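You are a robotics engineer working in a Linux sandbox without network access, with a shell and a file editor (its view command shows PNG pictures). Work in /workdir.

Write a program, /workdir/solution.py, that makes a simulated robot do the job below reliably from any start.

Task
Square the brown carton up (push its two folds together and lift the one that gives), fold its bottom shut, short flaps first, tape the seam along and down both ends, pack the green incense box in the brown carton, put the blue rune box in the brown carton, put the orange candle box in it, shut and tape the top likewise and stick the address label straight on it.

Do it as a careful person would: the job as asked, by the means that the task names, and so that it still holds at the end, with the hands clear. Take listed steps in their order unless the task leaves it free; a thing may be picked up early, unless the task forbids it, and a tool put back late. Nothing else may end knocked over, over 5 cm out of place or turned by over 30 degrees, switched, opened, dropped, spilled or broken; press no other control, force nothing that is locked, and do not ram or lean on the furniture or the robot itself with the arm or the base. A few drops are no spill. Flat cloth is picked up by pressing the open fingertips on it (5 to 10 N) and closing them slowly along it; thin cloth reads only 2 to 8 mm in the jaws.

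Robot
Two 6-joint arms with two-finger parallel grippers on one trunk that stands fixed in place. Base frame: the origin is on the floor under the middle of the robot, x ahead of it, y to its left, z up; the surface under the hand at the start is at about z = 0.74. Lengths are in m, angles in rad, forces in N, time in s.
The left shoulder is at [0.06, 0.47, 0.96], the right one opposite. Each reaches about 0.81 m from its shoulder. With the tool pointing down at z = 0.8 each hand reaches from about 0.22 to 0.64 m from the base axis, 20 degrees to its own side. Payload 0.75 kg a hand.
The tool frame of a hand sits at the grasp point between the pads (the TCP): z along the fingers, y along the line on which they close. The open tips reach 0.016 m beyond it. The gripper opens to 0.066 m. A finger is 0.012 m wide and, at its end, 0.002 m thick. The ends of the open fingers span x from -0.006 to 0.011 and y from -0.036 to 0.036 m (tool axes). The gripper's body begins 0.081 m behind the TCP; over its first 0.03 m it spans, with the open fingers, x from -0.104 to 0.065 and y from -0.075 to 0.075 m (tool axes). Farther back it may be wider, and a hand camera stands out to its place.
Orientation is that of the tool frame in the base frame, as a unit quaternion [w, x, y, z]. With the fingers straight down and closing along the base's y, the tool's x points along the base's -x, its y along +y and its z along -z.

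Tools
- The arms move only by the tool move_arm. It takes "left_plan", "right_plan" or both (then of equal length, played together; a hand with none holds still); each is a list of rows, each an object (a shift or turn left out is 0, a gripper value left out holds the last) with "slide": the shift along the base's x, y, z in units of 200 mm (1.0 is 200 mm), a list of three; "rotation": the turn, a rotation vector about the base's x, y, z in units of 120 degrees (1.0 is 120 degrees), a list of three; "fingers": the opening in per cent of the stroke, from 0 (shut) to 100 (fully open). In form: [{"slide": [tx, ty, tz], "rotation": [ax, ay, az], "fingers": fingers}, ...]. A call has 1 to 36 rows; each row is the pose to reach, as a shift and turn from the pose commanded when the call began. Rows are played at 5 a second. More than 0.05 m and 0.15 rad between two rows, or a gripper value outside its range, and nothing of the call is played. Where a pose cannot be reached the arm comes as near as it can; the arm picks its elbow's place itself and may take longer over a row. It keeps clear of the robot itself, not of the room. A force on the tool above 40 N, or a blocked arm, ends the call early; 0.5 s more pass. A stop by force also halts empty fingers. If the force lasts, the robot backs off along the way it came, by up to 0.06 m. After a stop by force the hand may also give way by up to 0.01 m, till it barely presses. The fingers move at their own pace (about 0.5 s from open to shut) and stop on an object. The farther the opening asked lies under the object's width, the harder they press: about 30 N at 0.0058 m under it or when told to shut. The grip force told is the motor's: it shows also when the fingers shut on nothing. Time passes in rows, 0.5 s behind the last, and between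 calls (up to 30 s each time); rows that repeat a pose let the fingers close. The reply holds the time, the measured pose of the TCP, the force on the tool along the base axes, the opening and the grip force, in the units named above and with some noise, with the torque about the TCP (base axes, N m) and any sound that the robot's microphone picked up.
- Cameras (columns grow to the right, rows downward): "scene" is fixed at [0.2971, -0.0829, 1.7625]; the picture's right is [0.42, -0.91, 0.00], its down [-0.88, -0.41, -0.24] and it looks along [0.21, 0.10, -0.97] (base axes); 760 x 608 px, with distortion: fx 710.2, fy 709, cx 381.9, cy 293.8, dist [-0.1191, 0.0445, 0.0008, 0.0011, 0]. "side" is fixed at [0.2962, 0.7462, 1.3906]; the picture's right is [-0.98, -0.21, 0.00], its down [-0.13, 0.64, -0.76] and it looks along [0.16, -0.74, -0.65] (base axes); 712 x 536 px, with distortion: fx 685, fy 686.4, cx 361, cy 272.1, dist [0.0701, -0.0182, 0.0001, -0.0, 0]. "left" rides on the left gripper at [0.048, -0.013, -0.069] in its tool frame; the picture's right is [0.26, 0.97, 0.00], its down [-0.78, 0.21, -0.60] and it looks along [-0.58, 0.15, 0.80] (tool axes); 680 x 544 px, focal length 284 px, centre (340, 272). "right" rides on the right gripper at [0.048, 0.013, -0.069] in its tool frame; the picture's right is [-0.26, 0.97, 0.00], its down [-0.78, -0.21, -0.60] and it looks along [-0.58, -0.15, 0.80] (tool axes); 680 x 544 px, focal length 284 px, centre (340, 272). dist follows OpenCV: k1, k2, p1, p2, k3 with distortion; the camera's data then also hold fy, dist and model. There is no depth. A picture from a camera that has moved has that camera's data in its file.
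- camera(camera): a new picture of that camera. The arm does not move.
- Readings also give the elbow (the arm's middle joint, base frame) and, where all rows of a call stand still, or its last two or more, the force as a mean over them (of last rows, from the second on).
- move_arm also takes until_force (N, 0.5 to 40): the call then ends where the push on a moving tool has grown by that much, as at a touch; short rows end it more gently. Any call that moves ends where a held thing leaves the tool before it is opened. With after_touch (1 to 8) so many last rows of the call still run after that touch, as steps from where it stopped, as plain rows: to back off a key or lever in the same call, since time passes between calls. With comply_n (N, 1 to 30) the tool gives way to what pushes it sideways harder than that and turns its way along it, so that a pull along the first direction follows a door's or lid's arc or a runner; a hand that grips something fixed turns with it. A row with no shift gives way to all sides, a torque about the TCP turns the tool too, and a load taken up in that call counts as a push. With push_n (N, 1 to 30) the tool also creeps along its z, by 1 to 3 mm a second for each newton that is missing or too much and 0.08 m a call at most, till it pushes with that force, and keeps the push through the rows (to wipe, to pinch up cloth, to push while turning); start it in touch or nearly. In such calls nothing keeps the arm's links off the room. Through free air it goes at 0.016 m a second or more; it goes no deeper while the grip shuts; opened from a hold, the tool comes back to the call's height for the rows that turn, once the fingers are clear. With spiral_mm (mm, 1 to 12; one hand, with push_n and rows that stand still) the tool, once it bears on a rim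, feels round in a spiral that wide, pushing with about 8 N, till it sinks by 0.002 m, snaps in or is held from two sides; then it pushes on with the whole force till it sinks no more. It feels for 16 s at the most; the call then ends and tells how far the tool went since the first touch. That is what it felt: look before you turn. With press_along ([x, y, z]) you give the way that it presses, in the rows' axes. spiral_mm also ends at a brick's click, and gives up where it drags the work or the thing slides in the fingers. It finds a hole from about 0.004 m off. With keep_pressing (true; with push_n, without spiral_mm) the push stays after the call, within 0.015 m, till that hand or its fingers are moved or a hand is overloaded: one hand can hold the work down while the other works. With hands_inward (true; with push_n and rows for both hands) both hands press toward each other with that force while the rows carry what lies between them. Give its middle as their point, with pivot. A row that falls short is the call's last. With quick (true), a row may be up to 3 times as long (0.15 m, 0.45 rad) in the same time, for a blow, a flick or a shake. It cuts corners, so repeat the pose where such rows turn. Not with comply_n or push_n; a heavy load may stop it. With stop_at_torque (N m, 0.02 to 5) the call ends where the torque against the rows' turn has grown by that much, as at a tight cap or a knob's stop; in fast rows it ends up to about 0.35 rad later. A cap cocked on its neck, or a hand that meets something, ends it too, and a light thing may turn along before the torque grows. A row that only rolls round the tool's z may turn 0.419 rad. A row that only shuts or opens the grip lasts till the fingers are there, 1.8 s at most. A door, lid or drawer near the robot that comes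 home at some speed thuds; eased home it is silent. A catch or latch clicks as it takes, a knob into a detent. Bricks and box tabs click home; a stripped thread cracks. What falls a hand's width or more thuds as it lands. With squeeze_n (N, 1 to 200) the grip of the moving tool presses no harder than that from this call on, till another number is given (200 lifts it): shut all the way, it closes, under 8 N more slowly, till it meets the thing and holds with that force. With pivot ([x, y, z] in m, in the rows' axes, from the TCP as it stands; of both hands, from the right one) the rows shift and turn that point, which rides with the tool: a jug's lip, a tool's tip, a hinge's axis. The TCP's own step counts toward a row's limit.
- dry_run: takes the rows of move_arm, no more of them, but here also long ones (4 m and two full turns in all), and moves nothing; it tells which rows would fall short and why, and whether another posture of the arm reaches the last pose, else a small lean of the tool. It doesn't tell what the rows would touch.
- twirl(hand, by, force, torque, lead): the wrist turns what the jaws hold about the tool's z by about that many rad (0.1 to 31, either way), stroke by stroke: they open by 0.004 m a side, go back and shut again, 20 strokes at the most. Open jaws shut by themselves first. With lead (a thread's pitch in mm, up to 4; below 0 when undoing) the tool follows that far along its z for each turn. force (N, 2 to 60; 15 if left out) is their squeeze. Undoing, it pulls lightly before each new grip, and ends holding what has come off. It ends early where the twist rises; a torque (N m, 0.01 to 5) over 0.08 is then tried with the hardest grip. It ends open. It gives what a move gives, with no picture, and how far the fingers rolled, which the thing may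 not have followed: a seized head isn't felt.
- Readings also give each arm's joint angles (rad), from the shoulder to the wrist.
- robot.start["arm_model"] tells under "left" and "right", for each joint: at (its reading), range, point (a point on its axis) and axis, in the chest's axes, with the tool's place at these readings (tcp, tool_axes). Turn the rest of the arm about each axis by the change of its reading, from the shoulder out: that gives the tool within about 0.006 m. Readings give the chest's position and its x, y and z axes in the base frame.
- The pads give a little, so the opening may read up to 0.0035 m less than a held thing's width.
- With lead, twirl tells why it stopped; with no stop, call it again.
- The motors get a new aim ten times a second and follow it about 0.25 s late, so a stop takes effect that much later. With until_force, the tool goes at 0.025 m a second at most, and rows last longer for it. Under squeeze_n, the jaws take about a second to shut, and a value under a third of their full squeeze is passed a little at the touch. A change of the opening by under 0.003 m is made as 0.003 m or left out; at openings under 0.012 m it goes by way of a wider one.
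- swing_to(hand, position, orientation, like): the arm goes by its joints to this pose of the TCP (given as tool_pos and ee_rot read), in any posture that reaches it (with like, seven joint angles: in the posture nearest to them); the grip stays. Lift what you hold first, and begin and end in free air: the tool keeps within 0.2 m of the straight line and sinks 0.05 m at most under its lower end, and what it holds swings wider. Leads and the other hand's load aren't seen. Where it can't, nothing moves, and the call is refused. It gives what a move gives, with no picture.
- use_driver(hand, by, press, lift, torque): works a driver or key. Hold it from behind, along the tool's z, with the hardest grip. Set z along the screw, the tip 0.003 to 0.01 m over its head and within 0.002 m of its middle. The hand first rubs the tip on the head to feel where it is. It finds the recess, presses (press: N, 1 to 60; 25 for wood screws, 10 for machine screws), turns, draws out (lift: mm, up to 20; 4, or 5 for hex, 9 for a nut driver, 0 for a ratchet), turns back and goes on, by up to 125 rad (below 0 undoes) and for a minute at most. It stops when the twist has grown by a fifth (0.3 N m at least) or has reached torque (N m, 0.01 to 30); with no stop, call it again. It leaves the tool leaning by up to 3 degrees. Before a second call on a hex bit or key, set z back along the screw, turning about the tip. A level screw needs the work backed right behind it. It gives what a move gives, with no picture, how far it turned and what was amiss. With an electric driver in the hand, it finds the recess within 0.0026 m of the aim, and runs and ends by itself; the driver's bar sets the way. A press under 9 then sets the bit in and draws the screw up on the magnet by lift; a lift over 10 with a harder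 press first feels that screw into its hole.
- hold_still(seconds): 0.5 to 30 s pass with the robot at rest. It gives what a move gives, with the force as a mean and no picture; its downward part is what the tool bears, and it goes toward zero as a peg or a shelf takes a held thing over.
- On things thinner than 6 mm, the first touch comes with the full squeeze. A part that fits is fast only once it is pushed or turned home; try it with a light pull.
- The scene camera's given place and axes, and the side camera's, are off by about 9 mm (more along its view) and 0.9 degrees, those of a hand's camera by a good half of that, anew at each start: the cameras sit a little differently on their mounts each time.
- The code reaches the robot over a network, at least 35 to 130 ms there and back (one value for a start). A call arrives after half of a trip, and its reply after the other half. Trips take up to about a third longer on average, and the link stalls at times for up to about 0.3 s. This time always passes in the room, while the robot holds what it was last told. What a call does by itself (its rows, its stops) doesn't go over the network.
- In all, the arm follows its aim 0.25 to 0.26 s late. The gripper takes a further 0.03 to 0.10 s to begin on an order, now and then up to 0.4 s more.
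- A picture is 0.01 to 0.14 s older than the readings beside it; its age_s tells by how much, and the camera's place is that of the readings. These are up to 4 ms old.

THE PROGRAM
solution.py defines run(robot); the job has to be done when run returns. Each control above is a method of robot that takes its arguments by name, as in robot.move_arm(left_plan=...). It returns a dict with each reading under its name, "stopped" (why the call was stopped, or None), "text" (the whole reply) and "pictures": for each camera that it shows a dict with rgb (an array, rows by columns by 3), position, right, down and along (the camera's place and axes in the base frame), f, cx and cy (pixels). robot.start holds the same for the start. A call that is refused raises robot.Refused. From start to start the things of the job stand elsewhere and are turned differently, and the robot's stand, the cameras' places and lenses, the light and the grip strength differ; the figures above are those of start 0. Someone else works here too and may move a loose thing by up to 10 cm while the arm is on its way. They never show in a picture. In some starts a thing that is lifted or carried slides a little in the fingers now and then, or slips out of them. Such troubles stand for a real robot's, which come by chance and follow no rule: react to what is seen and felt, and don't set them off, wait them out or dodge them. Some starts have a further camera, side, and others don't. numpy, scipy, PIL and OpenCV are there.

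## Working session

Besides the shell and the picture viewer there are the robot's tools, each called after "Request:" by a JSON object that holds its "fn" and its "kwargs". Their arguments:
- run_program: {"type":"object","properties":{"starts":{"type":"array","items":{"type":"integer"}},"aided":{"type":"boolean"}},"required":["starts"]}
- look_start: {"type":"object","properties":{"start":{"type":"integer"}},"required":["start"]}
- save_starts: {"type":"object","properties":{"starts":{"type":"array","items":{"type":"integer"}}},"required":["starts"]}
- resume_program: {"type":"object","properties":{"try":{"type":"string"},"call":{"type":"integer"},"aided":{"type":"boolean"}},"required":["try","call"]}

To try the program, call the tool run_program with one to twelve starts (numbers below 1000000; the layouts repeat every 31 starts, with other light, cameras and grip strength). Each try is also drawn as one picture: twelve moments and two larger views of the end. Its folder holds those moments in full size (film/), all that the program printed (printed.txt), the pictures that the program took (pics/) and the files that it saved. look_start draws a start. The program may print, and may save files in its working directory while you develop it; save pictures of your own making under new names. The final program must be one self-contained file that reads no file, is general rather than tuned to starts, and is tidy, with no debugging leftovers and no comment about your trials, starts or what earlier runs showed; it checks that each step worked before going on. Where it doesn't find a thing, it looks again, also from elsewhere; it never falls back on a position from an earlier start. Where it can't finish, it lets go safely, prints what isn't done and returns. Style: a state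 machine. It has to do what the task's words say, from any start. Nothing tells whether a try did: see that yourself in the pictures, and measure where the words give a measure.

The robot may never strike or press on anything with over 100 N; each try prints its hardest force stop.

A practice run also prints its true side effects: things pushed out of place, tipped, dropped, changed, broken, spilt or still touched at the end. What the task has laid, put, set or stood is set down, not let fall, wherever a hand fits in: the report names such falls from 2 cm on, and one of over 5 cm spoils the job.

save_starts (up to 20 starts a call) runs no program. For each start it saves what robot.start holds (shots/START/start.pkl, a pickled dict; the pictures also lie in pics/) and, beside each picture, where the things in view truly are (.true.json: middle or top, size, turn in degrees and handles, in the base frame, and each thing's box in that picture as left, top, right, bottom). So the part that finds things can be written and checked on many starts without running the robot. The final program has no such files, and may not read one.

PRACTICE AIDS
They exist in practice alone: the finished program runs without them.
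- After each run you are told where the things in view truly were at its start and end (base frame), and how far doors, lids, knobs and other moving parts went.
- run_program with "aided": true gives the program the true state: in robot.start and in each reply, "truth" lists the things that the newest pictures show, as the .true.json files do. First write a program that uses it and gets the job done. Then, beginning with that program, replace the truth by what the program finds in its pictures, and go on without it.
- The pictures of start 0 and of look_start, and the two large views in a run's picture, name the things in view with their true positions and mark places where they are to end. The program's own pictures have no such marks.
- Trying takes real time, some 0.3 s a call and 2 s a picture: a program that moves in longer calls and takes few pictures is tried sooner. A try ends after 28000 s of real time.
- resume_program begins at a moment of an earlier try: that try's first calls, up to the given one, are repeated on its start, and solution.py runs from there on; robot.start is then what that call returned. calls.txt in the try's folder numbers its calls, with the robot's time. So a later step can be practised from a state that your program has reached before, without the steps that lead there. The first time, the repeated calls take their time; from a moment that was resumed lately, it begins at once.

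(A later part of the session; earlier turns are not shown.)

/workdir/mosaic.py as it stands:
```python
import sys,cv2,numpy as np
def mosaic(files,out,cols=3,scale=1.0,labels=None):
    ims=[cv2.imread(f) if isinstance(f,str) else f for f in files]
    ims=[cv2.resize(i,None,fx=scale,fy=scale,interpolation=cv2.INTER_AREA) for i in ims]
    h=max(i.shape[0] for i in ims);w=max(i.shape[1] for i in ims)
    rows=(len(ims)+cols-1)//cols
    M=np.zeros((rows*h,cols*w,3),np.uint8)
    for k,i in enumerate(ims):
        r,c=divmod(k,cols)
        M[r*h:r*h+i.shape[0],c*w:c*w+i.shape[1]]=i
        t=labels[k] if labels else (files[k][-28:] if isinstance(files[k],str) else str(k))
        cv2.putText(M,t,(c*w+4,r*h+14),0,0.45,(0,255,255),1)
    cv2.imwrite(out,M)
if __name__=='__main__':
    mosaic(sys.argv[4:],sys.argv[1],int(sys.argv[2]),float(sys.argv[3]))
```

```bash
cd /workdir; ls runs/ runs/003_start6 runs/003_start6/*; cat runs/003_start6/calls.txt | cut -c1-250; cut -c1-700 runs/003_start6/printed.txt | grep -v "^[0-9]* {'name" | head -90
```

```text
runs/003_start6/calls.txt
runs/003_start6/film.png
runs/003_start6/printed.txt
runs/003_start6/solution.py

runs/:
003_start6

runs/003_start6:
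calls.txt
film
film.png
pics
printed.txt
solution.py

runs/003_start6/film:
00_0s.png
01_0s.png
02_7s.png
03_7s.png
04_7s.png
05_7s.png
06_9s.png
07_9s.png
08_9s.png
09_9s.png
10_11s.png
11_11s.png

runs/003_start6/pics:
000_left.json
000_left.png
000_right.json
000_right.png
000_scene.json
000_scene.png
000_side.json
000_side.png
002_right.json
002_right.png
004_right.json
004_right.png
008_right.json
008_right.png
009_scene.json
009_scene.png
1 2.8 s move_arm
2 2.9 s camera
3 4.0 s move_arm
4 4.1 s camera
5 6.8 s move_arm
6 8.8 s move_arm
7 8.8 s camera
8 8.9 s camera
9 10.5 s hold_still
10 10.5 s dry_run
['Refused', 'start']
dict_keys(['stopped', 'text', 'time', 'left_tool_pos', 'left_ee_rot', 'left_wrist_force', 'left_wrist_torque', 'left_gripper_width', 'left_finger_force', 'left_joint angles', 'left_elbow', 'right_tool_pos', 'right_ee_rot', 'right_wrist_force', 'right_wrist_torque', 'right_gripper_width', 'right_finger_force', 'right_joint angles', 'right_elbow', 'chest position', 'chest axes', 'truth', 'pictures', 'arm_model'])
time: 2.8
left_tool_pos: [0.353, 0.3476, 1.1012]
left_ee_rot: [0.0, -0.002, 1.0, -0.003]
left_wrist_force: [5.5, -3.8, 2.8]
left_wrist_torque: [-0.01, -0.08, 0.09]
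left_gripper_width: 0.0659
left_finger_force: 0.1
left_joint angles: [0.391, -0.133, 0.0, 1.583, 0.007, 1.689, 0.396]
left_elbow: [0.078, 0.463, 1.2651]
right_tool_pos: [0.555, -0.0, 0.9422]
right_ee_rot: [0.628, -0.014, 0.778, -0.001]
right_wrist_force: [-6.5, -10.3, 2.1]
right_wrist_torque: [-0.06, 0.09, 0.09]
right_gripper_width: 0.0659
right_finger_force: 0.0
right_joint angles: [1.0, 0.923, 0.0, 1.021, -1.573, 0.949, 1.861]
right_elbow: [0.209, -0.2381, 1.094]
left joints allow a turn about the tool's z of: [3.316, -2.618]
right joints allow a turn about the tool's z of: [1.047, -4.887]
chest position: [0.0001, 0.0001, 0.9598]
chest axes: [[1.0, 0.0, 0.0], [0.0, 1.0, 0.0], [0.0, 0.0, 1.0]]
dict_keys(['stopped', 'text', 'time', 'left_tool_pos', 'left_ee_rot', 'left_wrist_force', 'left_wrist_torque', 'left_gripper_width', 'left_finger_force', 'left_joint angles', 'left_elbow', 'right_tool_pos', 'right_ee_rot', 'right_wrist_force', 'right_wrist_torque', 'right_gripper_width', 'right_finger_force', 'right_joint angles', 'right_elbow', "left joints allow a turn about the tool's z of", "right joints allow a turn about the tool's z of", 'chest position', 'chest axes', 'truth', 'pictures']) dict_keys([]) 0.7156140804290771
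taken dict_keys(['stopped', 'text', 'taken', 'truth', 'pictures']) 1.3088908195495605
time: 8.8
left_tool_pos: [0.3525, 0.348, 1.1012]
left_ee_rot: [-0.001, -0.002, 1.0, -0.003]
left_wrist_force: [5.1, -2.6, 1.9]
left_wrist_torque: [0.01, -0.1, 0.09]
left_gripper_width: 0.0659
left_finger_force: 0.1
left_joint angles: [0.391, -0.134, 0.0, 1.587, 0.007, 1.689, 0.394]
left_elbow: [0.0768, 0.4631, 1.2651]
right_tool_pos: [0.493, -0.4485, 0.8929]
right_ee_rot: [0.001, 0.003, 1.0, 0.009]
right_wrist_force: [1.6, 0.0, 3.0]
right_wrist_torque: [-0.04, 0.11, -0.09]
right_gripper_width: 0.0659
right_finger_force: 0.0
right_joint angles: [0.042, 0.36, 0.0, 1.649, 0.019, 1.131, 0.038]
right_elbow: [0.2208, -0.4632, 1.2201]
right joints allow a turn about the tool's z of: [2.967, -2.967]
chest position: [0.0001, 0.0001, 0.9598]
chest axes: [[1.0, 0.0, 0.0], [0.0, 1.0, 0.0], [0.0, 0.0, 1.0]]
time: 10.5
left_tool_pos: [0.3523, 0.3481, 1.1012]
left_ee_rot: [-0.001, -0.002, 1.0, -0.003]
left_wrist_force: [4.5, -2.2, 1.2]
left_mean force: [4.43, -2.92, 1.73]
left_wrist_torque: [0.0, -0.08, 0.12]
left_gripper_width: 0.0659
left_finger_force: 0.0
left_joint angles: [0.391, -0.134, 0.0, 1.587, 0.007, 1.689, 0.394]
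left_elbow: [0.0768, 0.4631, 1.2651]
right_tool_pos: [0.4929, -0.4484, 0.8925]
right_ee_rot: [0.001, 0.003, 1.0, 0.009]
right_wrist_force: [-0.2, -0.2, 2.7]
right_mean force: [0.2, 0.63, 2.47]
right_wrist_torque: [-0.07, 0.13, -0.13]
right_gripper_width: 0.0659
right_finger_force: 0.0
right_joint angles: [0.042, 0.36, 0.0, 1.649, 0.019, 1.131, 0.037]
right_elbow: [0.2208, -0.4632, 1.2201]
chest position: [0.0001, 0.0001, 0.9598]
chest axes: [[1.0, 0.0, 0.0], [0.0, 1.0, 0.0], [0.0, 0.0, 1.0]]
{'stopped': None, 'text': 'right hand would fall short: row 1 (row 1: the arm is stretched; short by 0.441 m and 0.0 rad; no clear posture reaches the last pose from here)', 'right hand would fall short': 'row 1 (row 1: the arm is stretched; short by 0.441 m and 0.0 rad; no clear posture reaches the last pose from here)', 'truth': [{'name': 'brown carton', 'centre': [0.465, 0.035, 0.742], 'size': [0.22, 0.101, 0.004], 'yaw': -90.0, 'tilt': 0, 'foot_top_z': [0.74, 0.743]}, {'name': 'green incense box', 'centre': [0.488, 0.293, 0.762], 'size': [0.15, 0.036, 0.026], 'yaw': -78.0, 'tilt': 0, 'foot_top_z': [0.749, 0.775]}, {'name': 'brown carton inside', 'top': [0.42, 0.035, 0.818], 'size': [0.20
```

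```bash
cd /workdir; python3 mosaic.py v/m.png 2 1.3 runs/003_start6/pics/002_right.png runs/003_start6/pics/004_right.png runs/003_start6/pics/008_right.png runs/003_start6/pics/009_scene.png
```

```text
(no output)
```

View /workdir/v/m.png

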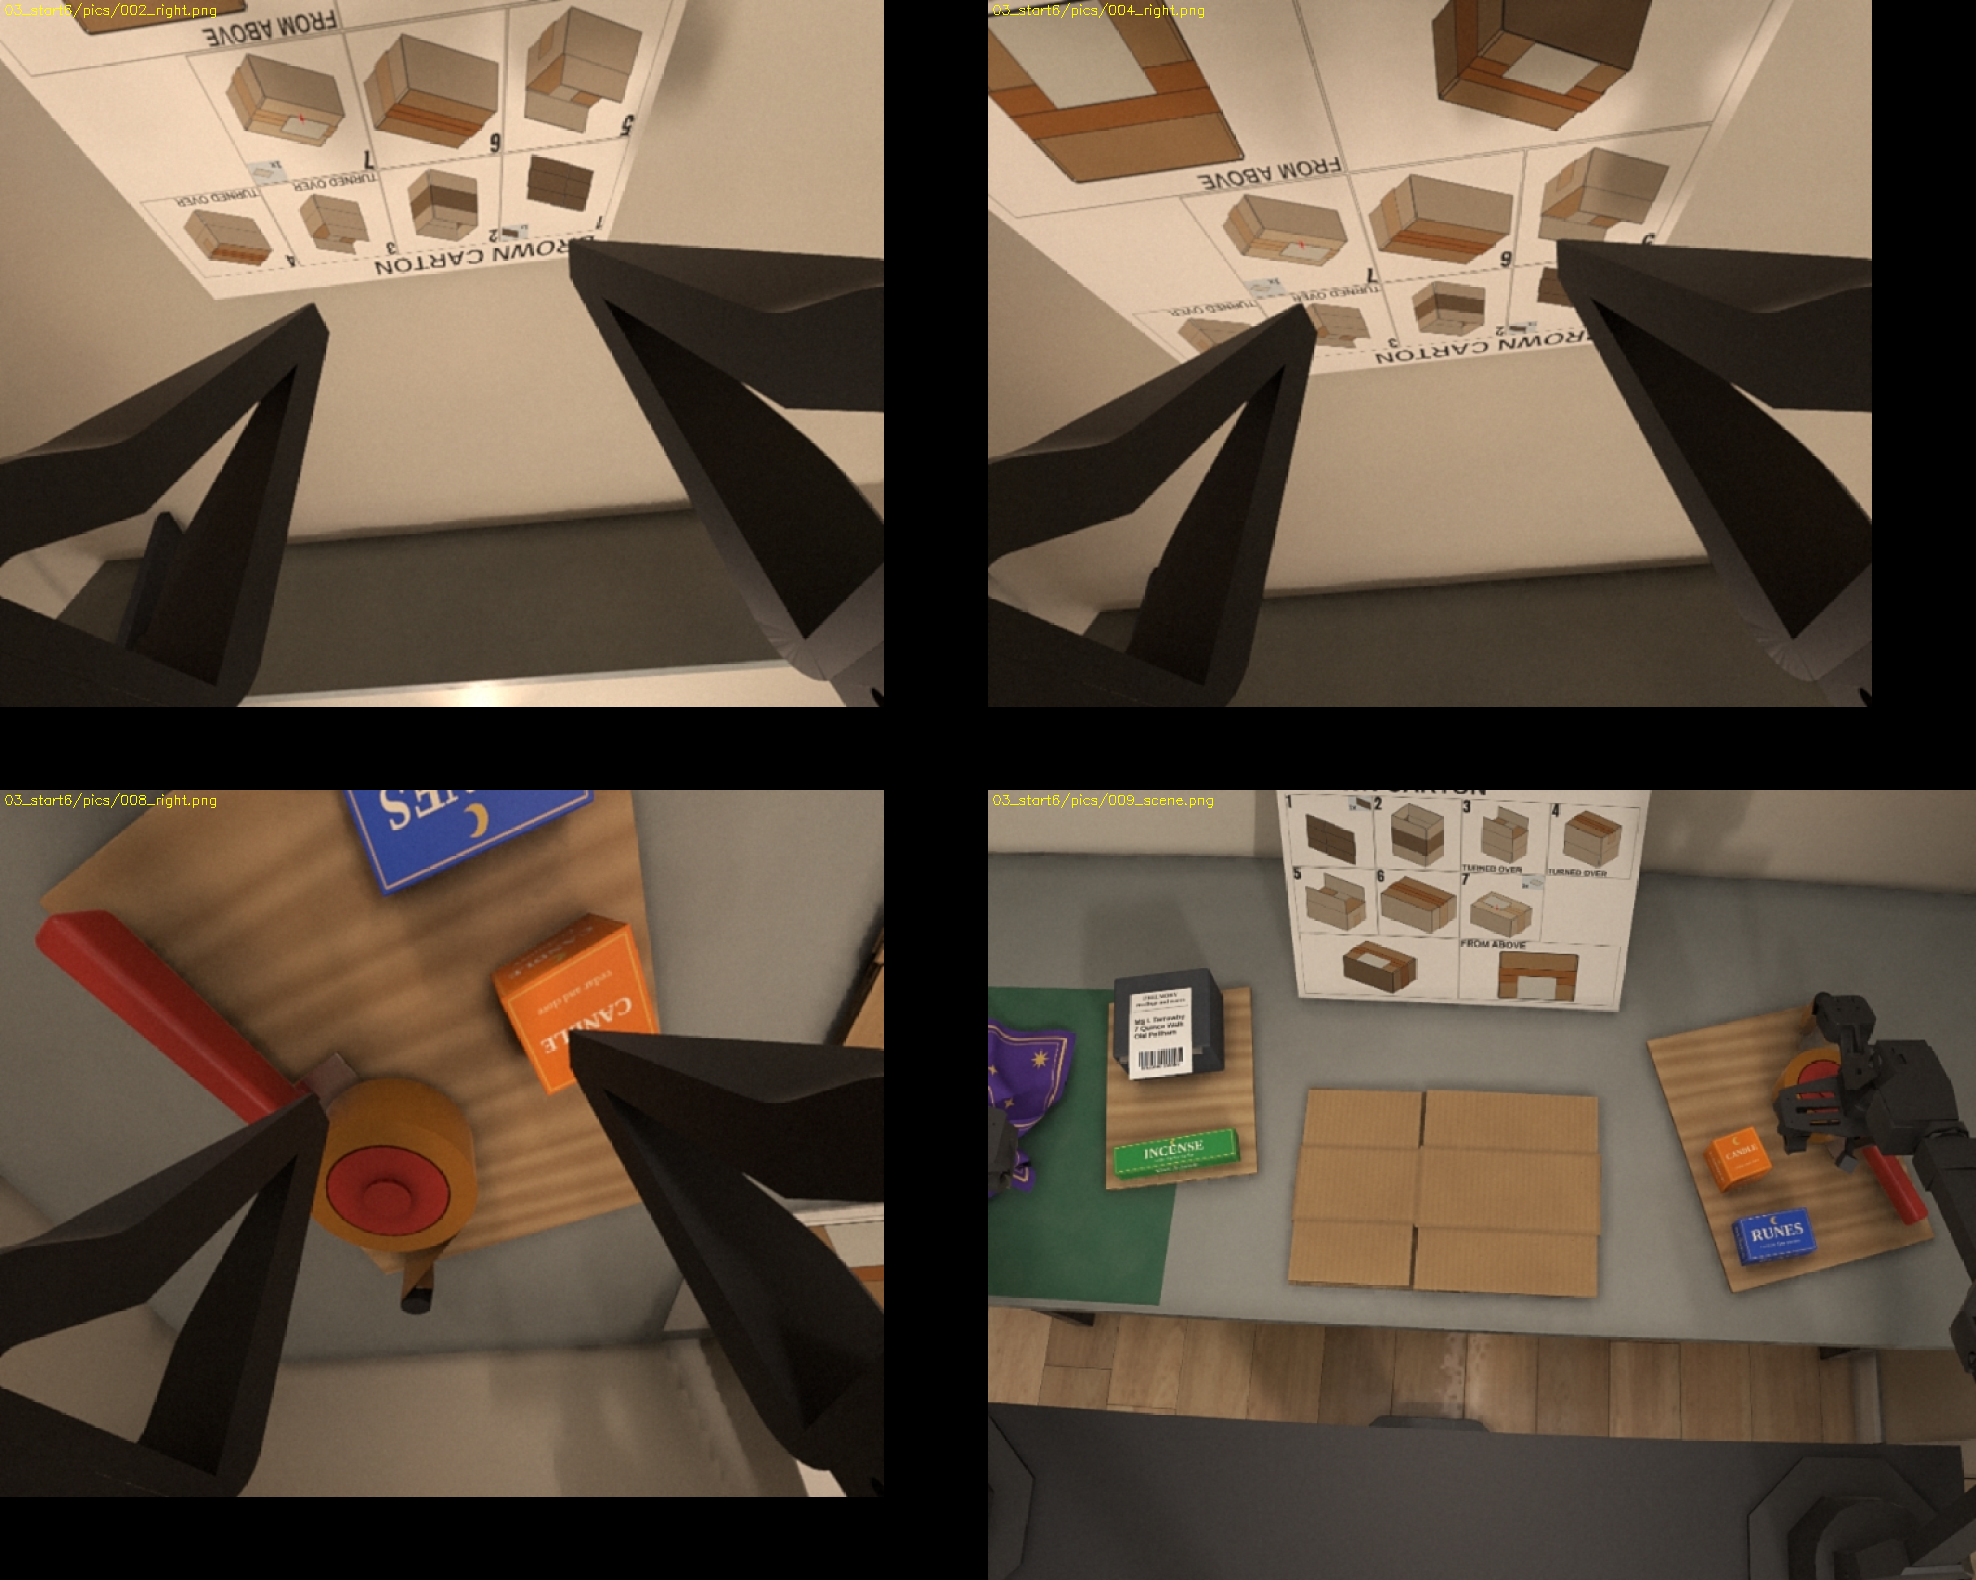

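View /workdir/runs/003_start6/film.png

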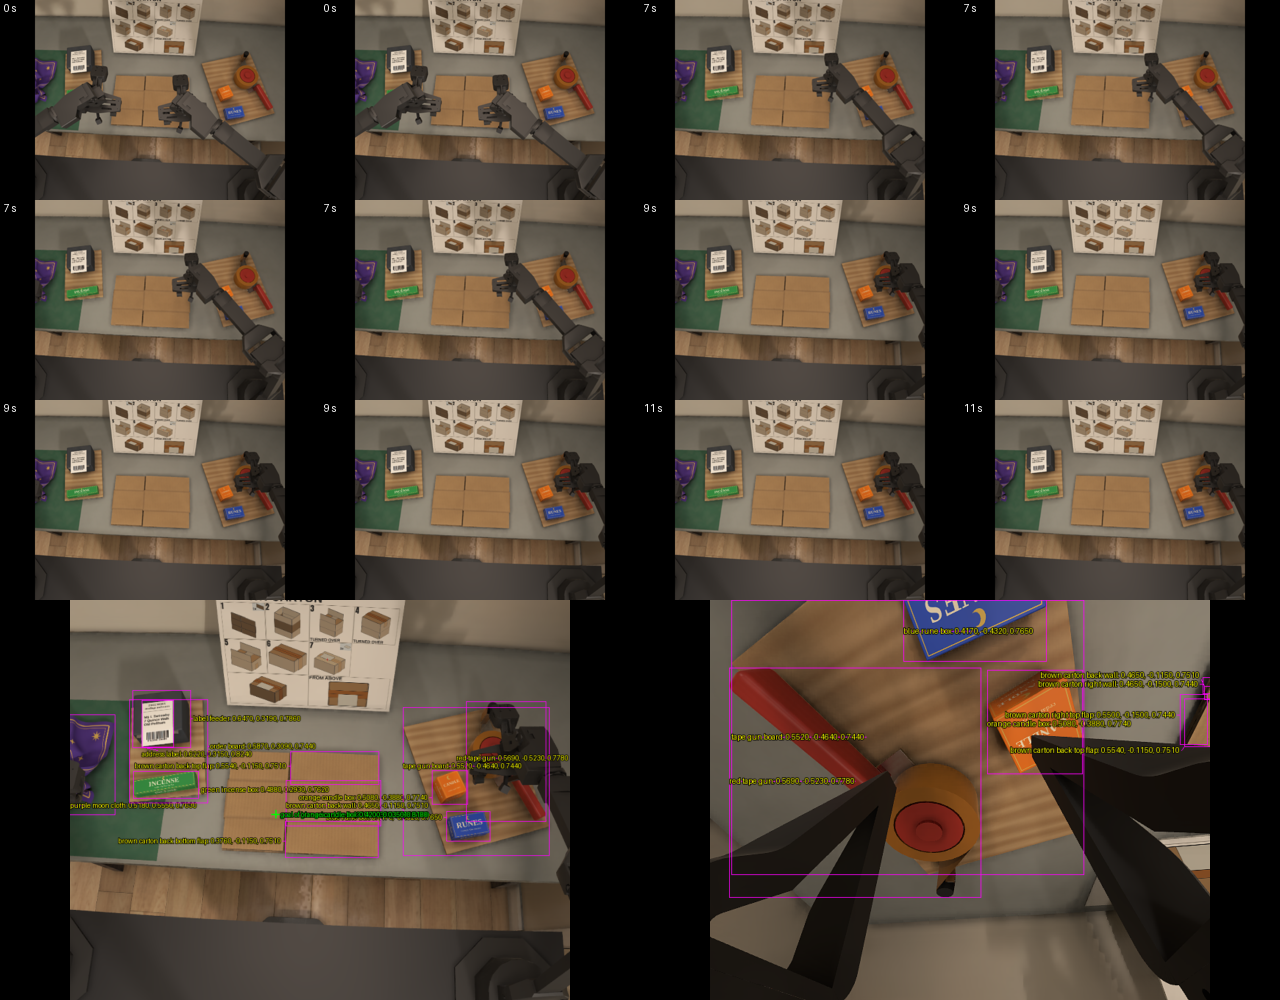

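```bash
cd /workdir; cat > src/kin.py <<'E'
import math
import numpy as np
from scipy.spatial.transform import Rotation as Rot
np.set_printoptions(precision=4, suppress=True, linewidth=170)
X, Y, Z = np.eye(3)
def vec(*a): return np.array(a, float)
def quat_R(q): return Rot.from_quat([q[1],q[2],q[3],q[0]]).as_matrix()
def R_quat(R):
    q=Rot.from_matrix(R).as_quat(); return [float(q[3]),float(q[0]),float(q[1]),float(q[2])]
def rv(v): return Rot.from_rotvec(np.asarray(v,float)).as_matrix()
def lg(R): return Rot.from_matrix(R).as_rotvec()
def unit(v):
    v=np.asarray(v,float); return v/np.linalg.norm(v)
def frame(z,xh):
    z=unit(z); x=np.asarray(xh,float); x=unit(x-z*(x@z)); return np.column_stack([x,np.cross(z,x),z])
def Rx(a): c,s=math.cos(a),math.sin(a); return np.array([[1,0,0],[0,c,-s],[0,s,c]])
def Ry(a): c,s=math.cos(a),math.sin(a); return np.array([[c,0,s],[0,1,0],[-s,0,c]])
def Rz(a): c,s=math.cos(a),math.sin(a); return np.array([[c,-s,0],[s,c,0],[0,0,1]])
def wrap(a): return (a+math.pi)%(2*math.pi)-math.pi
SIDE={'left':1.0,'right':-1.0}
UPPER,FORE,HAND,BEND=0.30594,0.3,0.1997,0.19740
LIM=np.array([[-3.054,3.054],[-1.815,1.2217],[0.035,3.107],[-3.054,3.054],[-1.8326,2.199],[-3.054,3.054]])
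def shoulder(h): return vec(0.06,0.47*SIDE[h],0.96)
def fk(h,q):
    """q: six joints; gives tcp, R, elbow, wrist"""
    m=-SIDE[h]
    R=Rz(m*q[0])@Ry(q[1]+BEND)
    e=shoulder(h)+R@(Z*UPPER)
    R=R@Ry(q[2]-BEND+FOFF)
    w=e+R@(Z*FORE)
    R=R@Rz(m*q[3])@Ry(q[4])@Rz(m*q[5])
    return w+R@(Z*HAND),R,e,w
FOFF=0.0
def ik(h,p,R):
    """both wrist solutions"""
    m=-SIDE[h]
    w=np.asarray(p)-R[:,2]*HAND-shoulder(h)
    a=math.atan2(w[1],w[0]); r=math.hypot(w[0],w[1]); d=math.hypot(r,w[2])
    c=(d*d-UPPER**2-FORE**2)/(2*UPPER*FORE)
    if abs(c)>1: return []
    b=math.acos(c)
    s=math.atan2(r,w[2])-math.atan2(FORE*math.sin(b),UPPER+FORE*math.cos(b))
    M=(Rz(a)@Ry(s+b)).T@R
    out=[]
    for sg in(1,-1):
        q5=sg*math.acos(max(-1,min(1,M[2,2])))
        q4=math.atan2(sg*M[1,2],sg*M[0,2]); q6=math.atan2(sg*M[2,1],-sg*M[2,0])
        out.append(vec(m*a,s-BEND,b+BEND-FOFF,m*q4,q5,m*q6))
    return out
def margin(q): return float(np.min(np.minimum(q-LIM[:,0],LIM[:,1]-q)))
E
python3 - <<'E'
import sys,pickle; sys.path.insert(0,'/workdir/src')
from kin import *
for s in (0,1,4):
  d=pickle.load(open(f'/workdir/shots/{s}/start.pkl','rb'))
  for h in('left','right'):
    q=np.array(d[h+'_joint angles'])[[0,1,3,4,5,6]]
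    p,R,e,w=fk(h,q); print(q,p-d[h+'_tool_pos'],lg(R@quat_R(d[h+'_ee_rot']).T),e-d[h+'_elbow']); print('   ',ik(h,d[h+'_tool_pos'],quat_R(d[h+'_ee_rot']))[0])
for h,q,p,qq in [('right',[1.0, 0.923, 1.021, -1.573, 0.949, 1.861],[0.555, -0.0, 0.9422],[0.628, -0.014, 0.778, -0.001]),('left',[0.391, -0.133, 1.583, 0.007, 1.689, 0.396],[0.353, 0.3476, 1.1012],[0.0, -0.002, 1.0, -0.003])]:
    P,R,e,w=fk(h,q); print(P-p,lg(R@quat_R(qq).T))
E
```

```text
[0.89  0.22  1.351 0.002 1.593 0.887] [ 0.0005 -0.0002  0.0001] [-0.0019  0.0017 -0.001 ] [ 0.0001 -0.0004 -0.0004]
    [ 0.8918  0.2188  1.3529 -0.0004  1.5927  0.8897]
[0.918 0.337 1.274 0.002 1.552 0.909] [-0.0002  0.0006  0.0003] [0.0003 0.0007 0.0009] [-0.0003  0.0008  0.0003]
    [0.9172 0.3357 1.2769 0.0013 1.5502 0.9092]
[1.066 0.365 1.115 0.    1.684 1.063] [ 0.0002 -0.0009 -0.    ] [-0.0024  0.0009 -0.001 ] [-0.0001 -0.0009 -0.0002]
    [ 1.0663  0.3628  1.1183 -0.0019  1.6846  1.0641]
[0.716 0.166 1.536 0.002 1.463 0.712] [0.0001 0.0001 0.0001] [0.0002 0.001  0.0018] [0.0002 0.0004 0.0002]
    [0.7164 0.165  1.5376 0.0012 1.4618 0.7142]
[0.976 0.616 1.    0.    1.55  0.969] [ 0.0004 -0.      0.0002] [ 0.0002 -0.0002 -0.001 ] [ 0.0005 -0.      0.0001]
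    [0.9764 0.6151 1.0023 0.0003 1.5487 0.9704]
[0.553 0.154 1.489 0.    1.52  0.55 ] [ 0.0009  0.0002 -0.0001] [ 0.0008  0.0002 -0.001 ] [0.0005 0.0003 0.0002]
    [ 0.5541  0.1511  1.4927 -0.0008  1.5194  0.5501]
[-0.0001  0.0004 -0.0005] [ 0.0005 -0.0004  0.0017]
[ 0.0005 -0.0001  0.0006] [-0.0014  0.0003  0.0002]
```

```bash
cd /workdir; cat > src/bot0.py <<'E'
import pickle, time, json
CAM={'left':(vec(0.048,-0.013,-0.069),np.array([[0.26,0.97,0],[-0.78,0.21,-0.60],[-0.58,0.15,0.80]]).T),
     'right':(vec(0.048,0.013,-0.069),np.array([[-0.26,0.97,0],[-0.78,-0.21,-0.60],[-0.58,-0.15,0.80]]).T)}
HANDS=('left','right')
DOWN=frame([0,0,-1],[-1,0,0])
class Bot:
    def __init__(s,robot):
        s.r=robot; s.last=robot.start; s.n=0
        s.cmd={h:s.pose(h) for h in HANDS}
        s.logf=open('log.txt','w'); s.rec=[]
        s.truth={t['name']:t for t in robot.start.get('truth',[])}
    def log(s,*a): print(*a,file=s.logf); s.logf.flush()
    def pose(s,h): return np.array(s.last[h+'_tool_pos']),quat_R(s.last[h+'_ee_rot'])
    def q(s,h): return np.array(s.last[h+'_joint angles'])[[0,1,3,4,5,6]]
    def F(s,h): return np.array(s.last[h+'_wrist_force'])
    def call(s,name,**kw):
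        r=getattr(s.r,name)(**kw); s.n+=1
        if 'left_tool_pos' in r: s.last=r
        for t in r.get('truth',[]): s.truth[t['name']]=t
        s.rec.append((name,kw,{k:v for k,v in r.items() if k!='pictures'},dict(s.cmd)))
        if r.get('stopped'): s.log(s.n,'STOP',r['stopped'])
        for k in r:
            if 'sound' in k or 'hear' in k: s.log(s.n,k,r[k])
        return r
    def save(s): pickle.dump(s.rec,open('rec.pkl','wb'))
    def cam(s,c): return s.call('camera',camera=c)['pictures'][c]
    def play(s,paths,**kw):
        n=max(len(p) for p in paths.values())
        paths={h:p+[p[-1]]*(n-len(p)) for h,p in paths.items()}
        for i in range(0,n,36):
            k=dict(kw)
            for h,path in paths.items():
                p0,R0=s.cmd[h]; rows=[]
                for p,R,*f in path[i:i+36]:
                    row={'slide':[float(x) for x in (np.array(p)-p0)/0.2],'rotation':[float(x) for x in lg(R@R0.T)/math.radians(120)]}
                    if f and f[0] is not None: row['fingers']=float(f[0])
                    rows.append(row)
                k[h+'_plan']=rows; s.cmd[h]=(np.array(p,float),R)
            r=s.call('move_arm',**k)
            if r['stopped']:
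                for h in paths: s.cmd[h]=s.pose(h)
                break
        return r
    def go(s,speed=0.04,**kw):
        tg={h:kw.pop(h) for h in HANDS if h in kw}
        n=kw.pop('n',1)
        for h,(p,R,*f) in tg.items():
            p0,R0=s.cmd[h]
            n=max(n,math.ceil(np.linalg.norm(np.array(p)-p0)/speed),math.ceil(np.linalg.norm(lg(R@R0.T))/0.13))
        paths={}
        for h,(p,R,*f) in tg.items():
            p0,R0=s.cmd[h]
            paths[h]=[(p0+(np.array(p)-p0)*i/n,rv(lg(R@R0.T)*i/n)@R0,*f) for i in range(1,n+1)]
        return s.play(paths,**kw)
    def jgo(s,h,p,R,f=None):
        q0=s.q(h); c=[q for q in ik(h,p,R) if margin(q)>0.02]
        if not c: s.log('no ik',h,p); return None
        q1=min(c,key=lambda q:np.abs(q-q0).sum())
        for n in range(1,200):
            P=[fk(h,q0+(q1-q0)*i/n)[:2] for i in range(n+1)]
            P[0]=s.cmd[h]
            if all(np.linalg.norm(a[0]-b[0])<0.045 and np.linalg.norm(lg(a[1]@b[1].T))<0.14 for a,b in zip(P,P[1:])): break
        return s.play({h:[(a,b,f) for a,b in P[1:]]})
    def state(s,h):
        p,R=s.pose(h); return f"{h} p={p} err={(p-s.cmd[h][0])*1000} rot={np.degrees(lg(R@s.cmd[h][1].T))} F={s.F(h)} w={s.last[h+'_gripper_width']} ff={s.last[h+'_finger_force']}"
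E
cat > mk.sh <<'E'
#!/bin/bash
# usage: mk.sh experiment.py
cat src/kin.py src/bot0.py "$@" > solution.py; python3 -m py_compile solution.py
E
chmod +x mk.sh; mkdir -p ex; cat > ex/e2.py <<'E'
def view(b,h,target,R,dist):
    c,C=CAM[h]
    d=R@C@unit([0,-0.45,1])
    return target-d*dist-R@c
def run(robot):
    b=Bot(robot)
    g=vec(0.457,-0.313,0.778)
    for off,R,dist in [((0,0,0),DOWN,0.2),((-0.09,0,0),DOWN,0.15),((0.04,-0.03,0),DOWN,0.15),((-0.09,0,0),Rz(1.3)@frame([0.5,0,-1],[-1,0,0]),0.16),((0.03,0,0),Rz(1.3)@frame([0.5,0,-1],[-1,0,0]),0.16),((-0.1,0,0),Rz(0.2)@frame([0.6,0,-1],[-1,0,0]),0.16)]:
        p=view(b,'right',g+off,R,dist); b.log(p)
        b.go(right=(b.cmd['right'][0]*[1,1,0]+[0,0,0.95],b.cmd['right'][1]))
        b.jgo('right',p*[1,1,0]+[0,0,0.95],R); b.go(right=(p,R)); b.log(b.state('right')); b.cam('right')
    b.go(right=([0.3,-0.6,1.05],DOWN))
    for off,R,dist in [((-0.09,0,0),Rz(-1.4)@frame([1,0,-1],[-1,0,0]),0.16),((0.03,0,0),Rz(-1.4)@frame([1,0,-1],[-1,0,0]),0.2)]:
        p=view(b,'left',g+off,R,dist); b.log(p)
        if b.jgo('left',p*[1,1,0]+[0,0,0.95],R): b.go(left=(p,R)); b.log(b.state('left')); b.cam('left')
    b.go(left=([0.35,0.1,1.0],DOWN))
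    L=vec(0.332,0.39,0.824)
    for R,dist in [(DOWN,0.18),(Rz(1.0)@frame([0.3,0,-1],[-1,0,0]),0.18),(frame([0.6,0,-1],[-1,0,0]),0.2)]:
        p=view(b,'left',L,R,dist); b.log(p)
        if b.jgo('left',p*[1,1,0]+[0,0,1.0],R): b.go(left=(p,R)); b.log(b.state('left')); b.cam('left')
    b.save()
E
./mk.sh ex/e2.py
```

```text
(no output)
```

Request:
{"fn": "run_program", "kwargs": {"starts": [16], "aided": true}}

```text
start 16: the program ran to its end; ended at 40 s after 35 calls; force stops 0; side effects: none; picture: runs/004_start16/film.png
truly, at the start (base frame, m): brown carton middle [0.365, 0.135, 0.742], turned -90.0 degrees; green incense box middle [0.34, 0.31, 0.762], turned 7.0 degrees; brown carton inside top [0.32, 0.135, 0.818], turned -90.0 degrees; blue rune box middle [0.558, -0.458, 0.765], turned 77.0 degrees; orange candle box middle [0.456, -0.46, 0.774], turned 88.0 degrees; address label middle [0.332, 0.445, 0.824], turned 4.0 degrees; brown carton back bottom flap middle [0.276, -0.015, 0.751], turned to 0.0 degrees (shut 90.0, open 0.0); brown carton left bottom flap middle [0.28, 0.17, 0.748], turned to 0.0 degrees (shut 90.0, open 0.0); brown carton back wall middle [0.365, -0.015, 0.751], turned to 178.0 degrees (shut 90.0, open 0.0); brown carton left wall middle [0.365, 0.17, 0.748], turned to 2.0 degrees (shut 90.0, open 0.0); brown carton front bottom flap middle [0.276, 0.135, 0.742], turned to 0.0 degrees (shut 90.0, open 0.0); brown carton left top flap middle [0.45, 0.17, 0.748], turned to 0.0 degrees (shut 90.0, open 0.0); brown carton back top flap middle [0.454, -0.015, 0.751], turned to 0.0 degrees (shut 90.0, open 0.0); brown carton front top flap middle [0.454, 0.135, 0.742], turned to 0.0 degrees (shut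 90.0, open 0.0); order board middle [0.334, 0.41, 0.744], turned 4.0 degrees; red tape gun middle [0.457, -0.313, 0.778], turned -178.0 degrees
truly, at the end (base frame, m): brown carton middle [0.365, 0.135, 0.742], turned -90.0 degrees; green incense box middle [0.34, 0.31, 0.762], turned 7.0 degrees; brown carton inside top [0.32, 0.135, 0.818], turned -90.0 degrees; blue rune box middle [0.558, -0.458, 0.765], turned 77.0 degrees; orange candle box middle [0.456, -0.46, 0.774], turned 88.0 degrees; address label middle [0.332, 0.445, 0.824], turned 4.0 degrees; label feeder middle [0.33, 0.471, 0.786], turned 3.0 degrees; order board middle [0.334, 0.41, 0.744], turned 4.0 degrees; brown carton left bottom flap middle [0.28, 0.17, 0.748], turned to 0.0 degrees (shut 90.0, open 0.0); brown carton left wall middle [0.365, 0.17, 0.748], turned to 2.0 degrees (shut 90.0, open 0.0); brown carton front bottom flap middle [0.276, 0.135, 0.742], turned to 0.0 degrees (shut 90.0, open 0.0); brown carton left top flap middle [0.45, 0.17, 0.748], turned to 0.0 degrees (shut 90.0, open 0.0); purple moon cloth middle [0.418, 0.655, 0.763], its own corners [[0.35, 0.693, 0.74], [0.337, 0.582, 0.741], [0.557, 0.564, 0.74], [0.476, 0.764, 0.74]], 38% lying open; brown carton front top flap middle [0.454, 0.135, 0.742], turned to 0.0 degrees (shut 90.0, open 0.0); tape gun board middle [0.448, -0.373, 0.744], turned 82.0 degrees; red tape gun middle [0.457, -0.313, 0.778], turned -178.0 degrees
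truly, parts that move: brown carton back bottom flap turns from 90 (shut) to 0 (open) degrees: 0 at the start, 0 to 0 on the way, 0 at the end; brown carton left bottom flap turns from 90 (shut) to 0 (open) degrees: 0 at the start, 0 to 0 on the way, 0 at the end; brown carton back wall turns from 90 (shut) to 0 (open) degrees: 178 at the start, 178 to 178 on the way, 178 at the end; brown carton left wall turns from 90 (shut) to 0 (open) degrees: 2 at the start, 2 to 2 on the way, 2 at the end; brown carton front bottom flap turns from 90 (shut) to 0 (open) degrees: 0 at the start, 0 to 0 on the way, 0 at the end; brown carton left top flap turns from 90 (shut) to 0 (open) degrees: 0 at the start, 0 to 0 on the way, 0 at the end; brown carton back top flap turns from 90 (shut) to 0 (open) degrees: 0 at the start, 0 to 0 on the way, 0 at the end; brown carton front top flap turns from 90 (shut) to 0 (open) degrees: 0 at the start, 0 to 0 on the way, 0 at the end
```

```bash
cd /workdir; d=runs/004_start16; ls $d; cat $d/log.txt | cut -c1-200; python3 mosaic.py v/m.png 3 1 $(ls $d/pics/*.png | grep -v 000_ | head -9)
```

```text
calls.txt
film
film.png
log.txt
pics
printed.txt
rec.pkl
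solution.py
[ 0.4632 -0.3159  0.9042]
right p=[ 0.4608 -0.3142  0.9119] err=[-2.434   1.6777  7.7488] rot=[0.8021 0.     0.2292] F=[0.8 0.3 2.7] w=0.0659 ff=0.1
[ 0.3837 -0.3184  0.8554]
right p=[ 0.3814 -0.3218  0.8648] err=[-2.2755 -3.3917  9.4366] rot=[ 1.0313 -0.1146 -0.3438] F=[ 1.4 -0.6  2. ] w=0.0659 ff=0.1
[ 0.5137 -0.3484  0.8554]
right p=[ 0.5075 -0.3496  0.8626] err=[-6.1755 -1.1917  7.2366] rot=[ 0.9167  0.2292 -0.3438] F=[0.3 0.3 2.7] w=0.0659 ff=0.0
[ 0.3648 -0.3393  0.8624]
right p=[ 0.3631 -0.3387  0.871 ] err=[-1.6914  0.5814  8.5531] rot=[0.5771 1.3135 0.8153] F=[0.7 1.1 3.1] w=0.0659 ff=0.1
[ 0.4848 -0.3393  0.8624]
right p=[ 0.4824 -0.3378  0.8687] err=[-2.3914  1.4814  6.2531] rot=[0.5048 1.5054 1.1129] F=[0.8 1.1 3.1] w=0.0659 ff=0.0
[ 0.3263 -0.3242  0.8602]
right p=[ 0.3249 -0.3277  0.8697] err=[-1.4031 -3.4756  9.4893] rot=[ 0.9533 -0.1984  0.2336] F=[ 0.5 -0.1  2.6] w=0.0659 ff=0.0
[ 0.3631 -0.2616  0.8499]
no ik left [ 0.3631 -0.2616  0.95  ]
[ 0.4754 -0.229   0.8716]
no ik left [ 0.4754 -0.229   0.95  ]
[0.3424 0.3939 0.9306]
left p=[0.3404 0.3955 0.9381] err=[-2.0106  1.6101  7.4639] rot=[-0.9167 -0.3438 -0.1146] F=[-0.4 -1.1  2.8] w=0.0659 ff=0.0
[0.3176 0.3747 0.9291]
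left p=[0.3149 0.3756 0.9354] err=[-2.6587  0.8916  6.2697] rot=[ 0.2654 -0.8568 -0.0486] F=[2.  0.3 2.4] w=0.0659 ff=0.0
[0.2724 0.3929 0.9354]
left p=[0.2691 0.3956 0.9416] err=[-3.3413  2.7223  6.2189] rot=[-0.7729 -0.3605 -0.2141] F=[1.5 1.4 3.5] w=0.0659 ff=0.1
```

View /workdir/v/m.png

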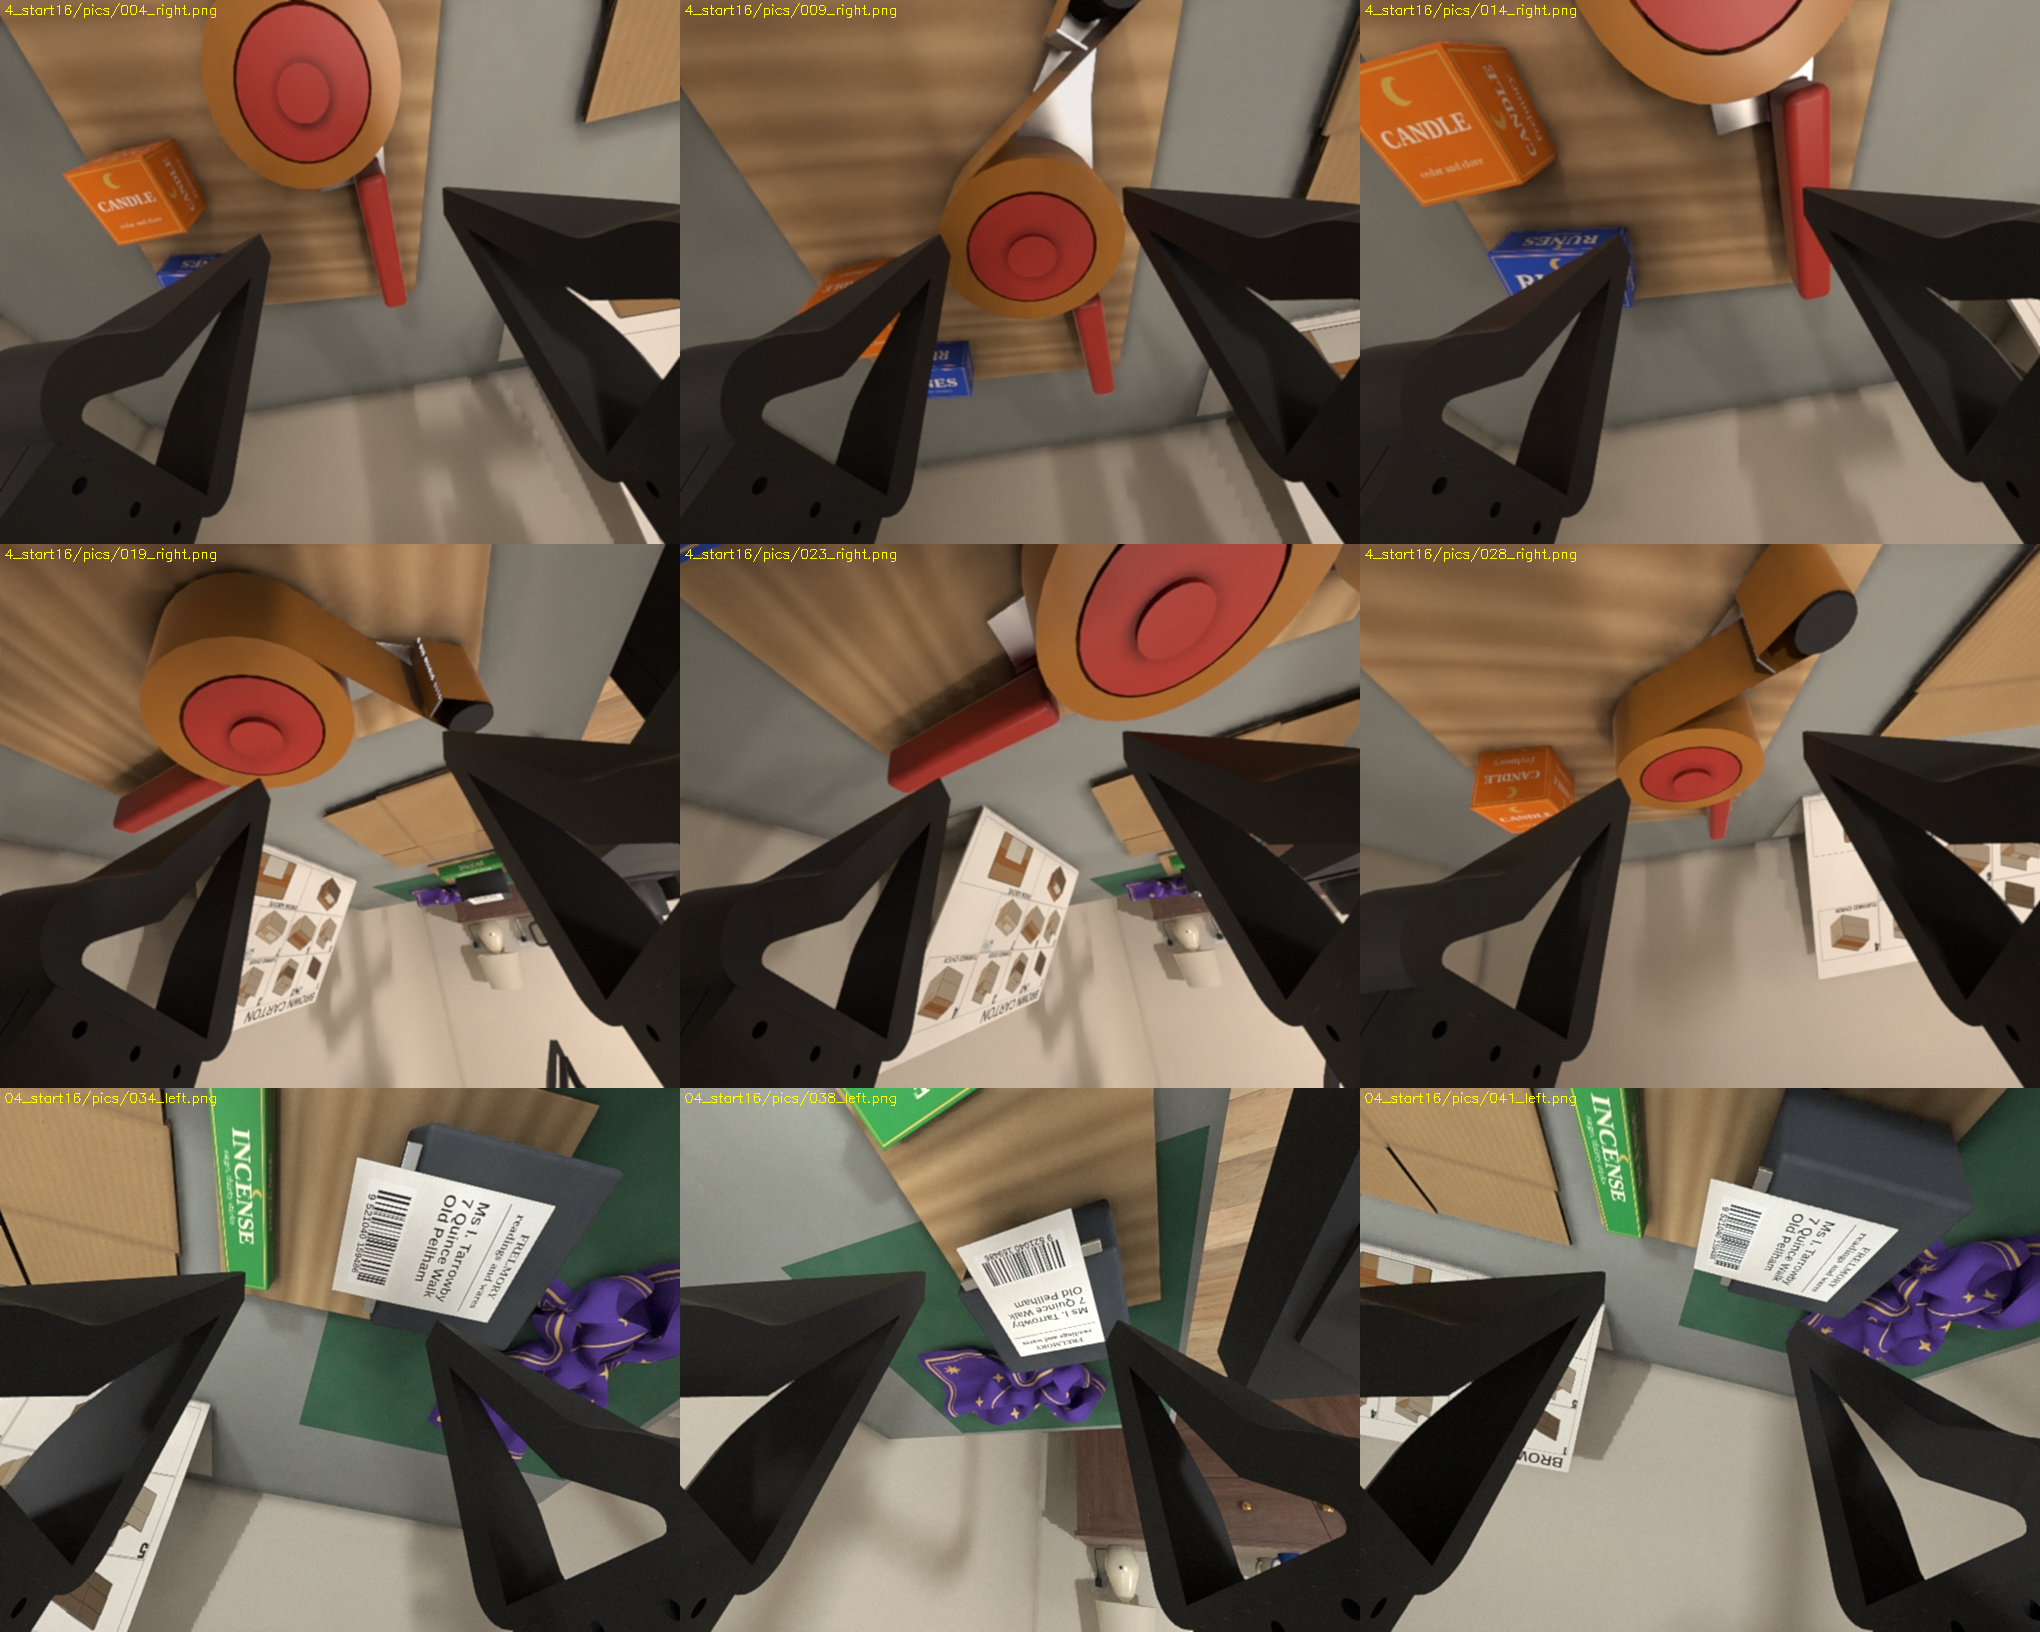

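```bash
cd /workdir; python3 - <<'E'
import cv2
from mosaic import mosaic
d='runs/004_start16/pics/'
z=lambda f,x,y,w,h,k: cv2.resize(cv2.imread(d+f)[y:y+h,x:x+w],None,fx=k,fy=k,interpolation=cv2.INTER_CUBIC)
mosaic([z('009_right.png',320,0,160,160,4),z('019_right.png',350,60,160,160,4),z('028_right.png',350,0,160,160,4)],'v/m.png',3)
E
```

```text
(no output)
```

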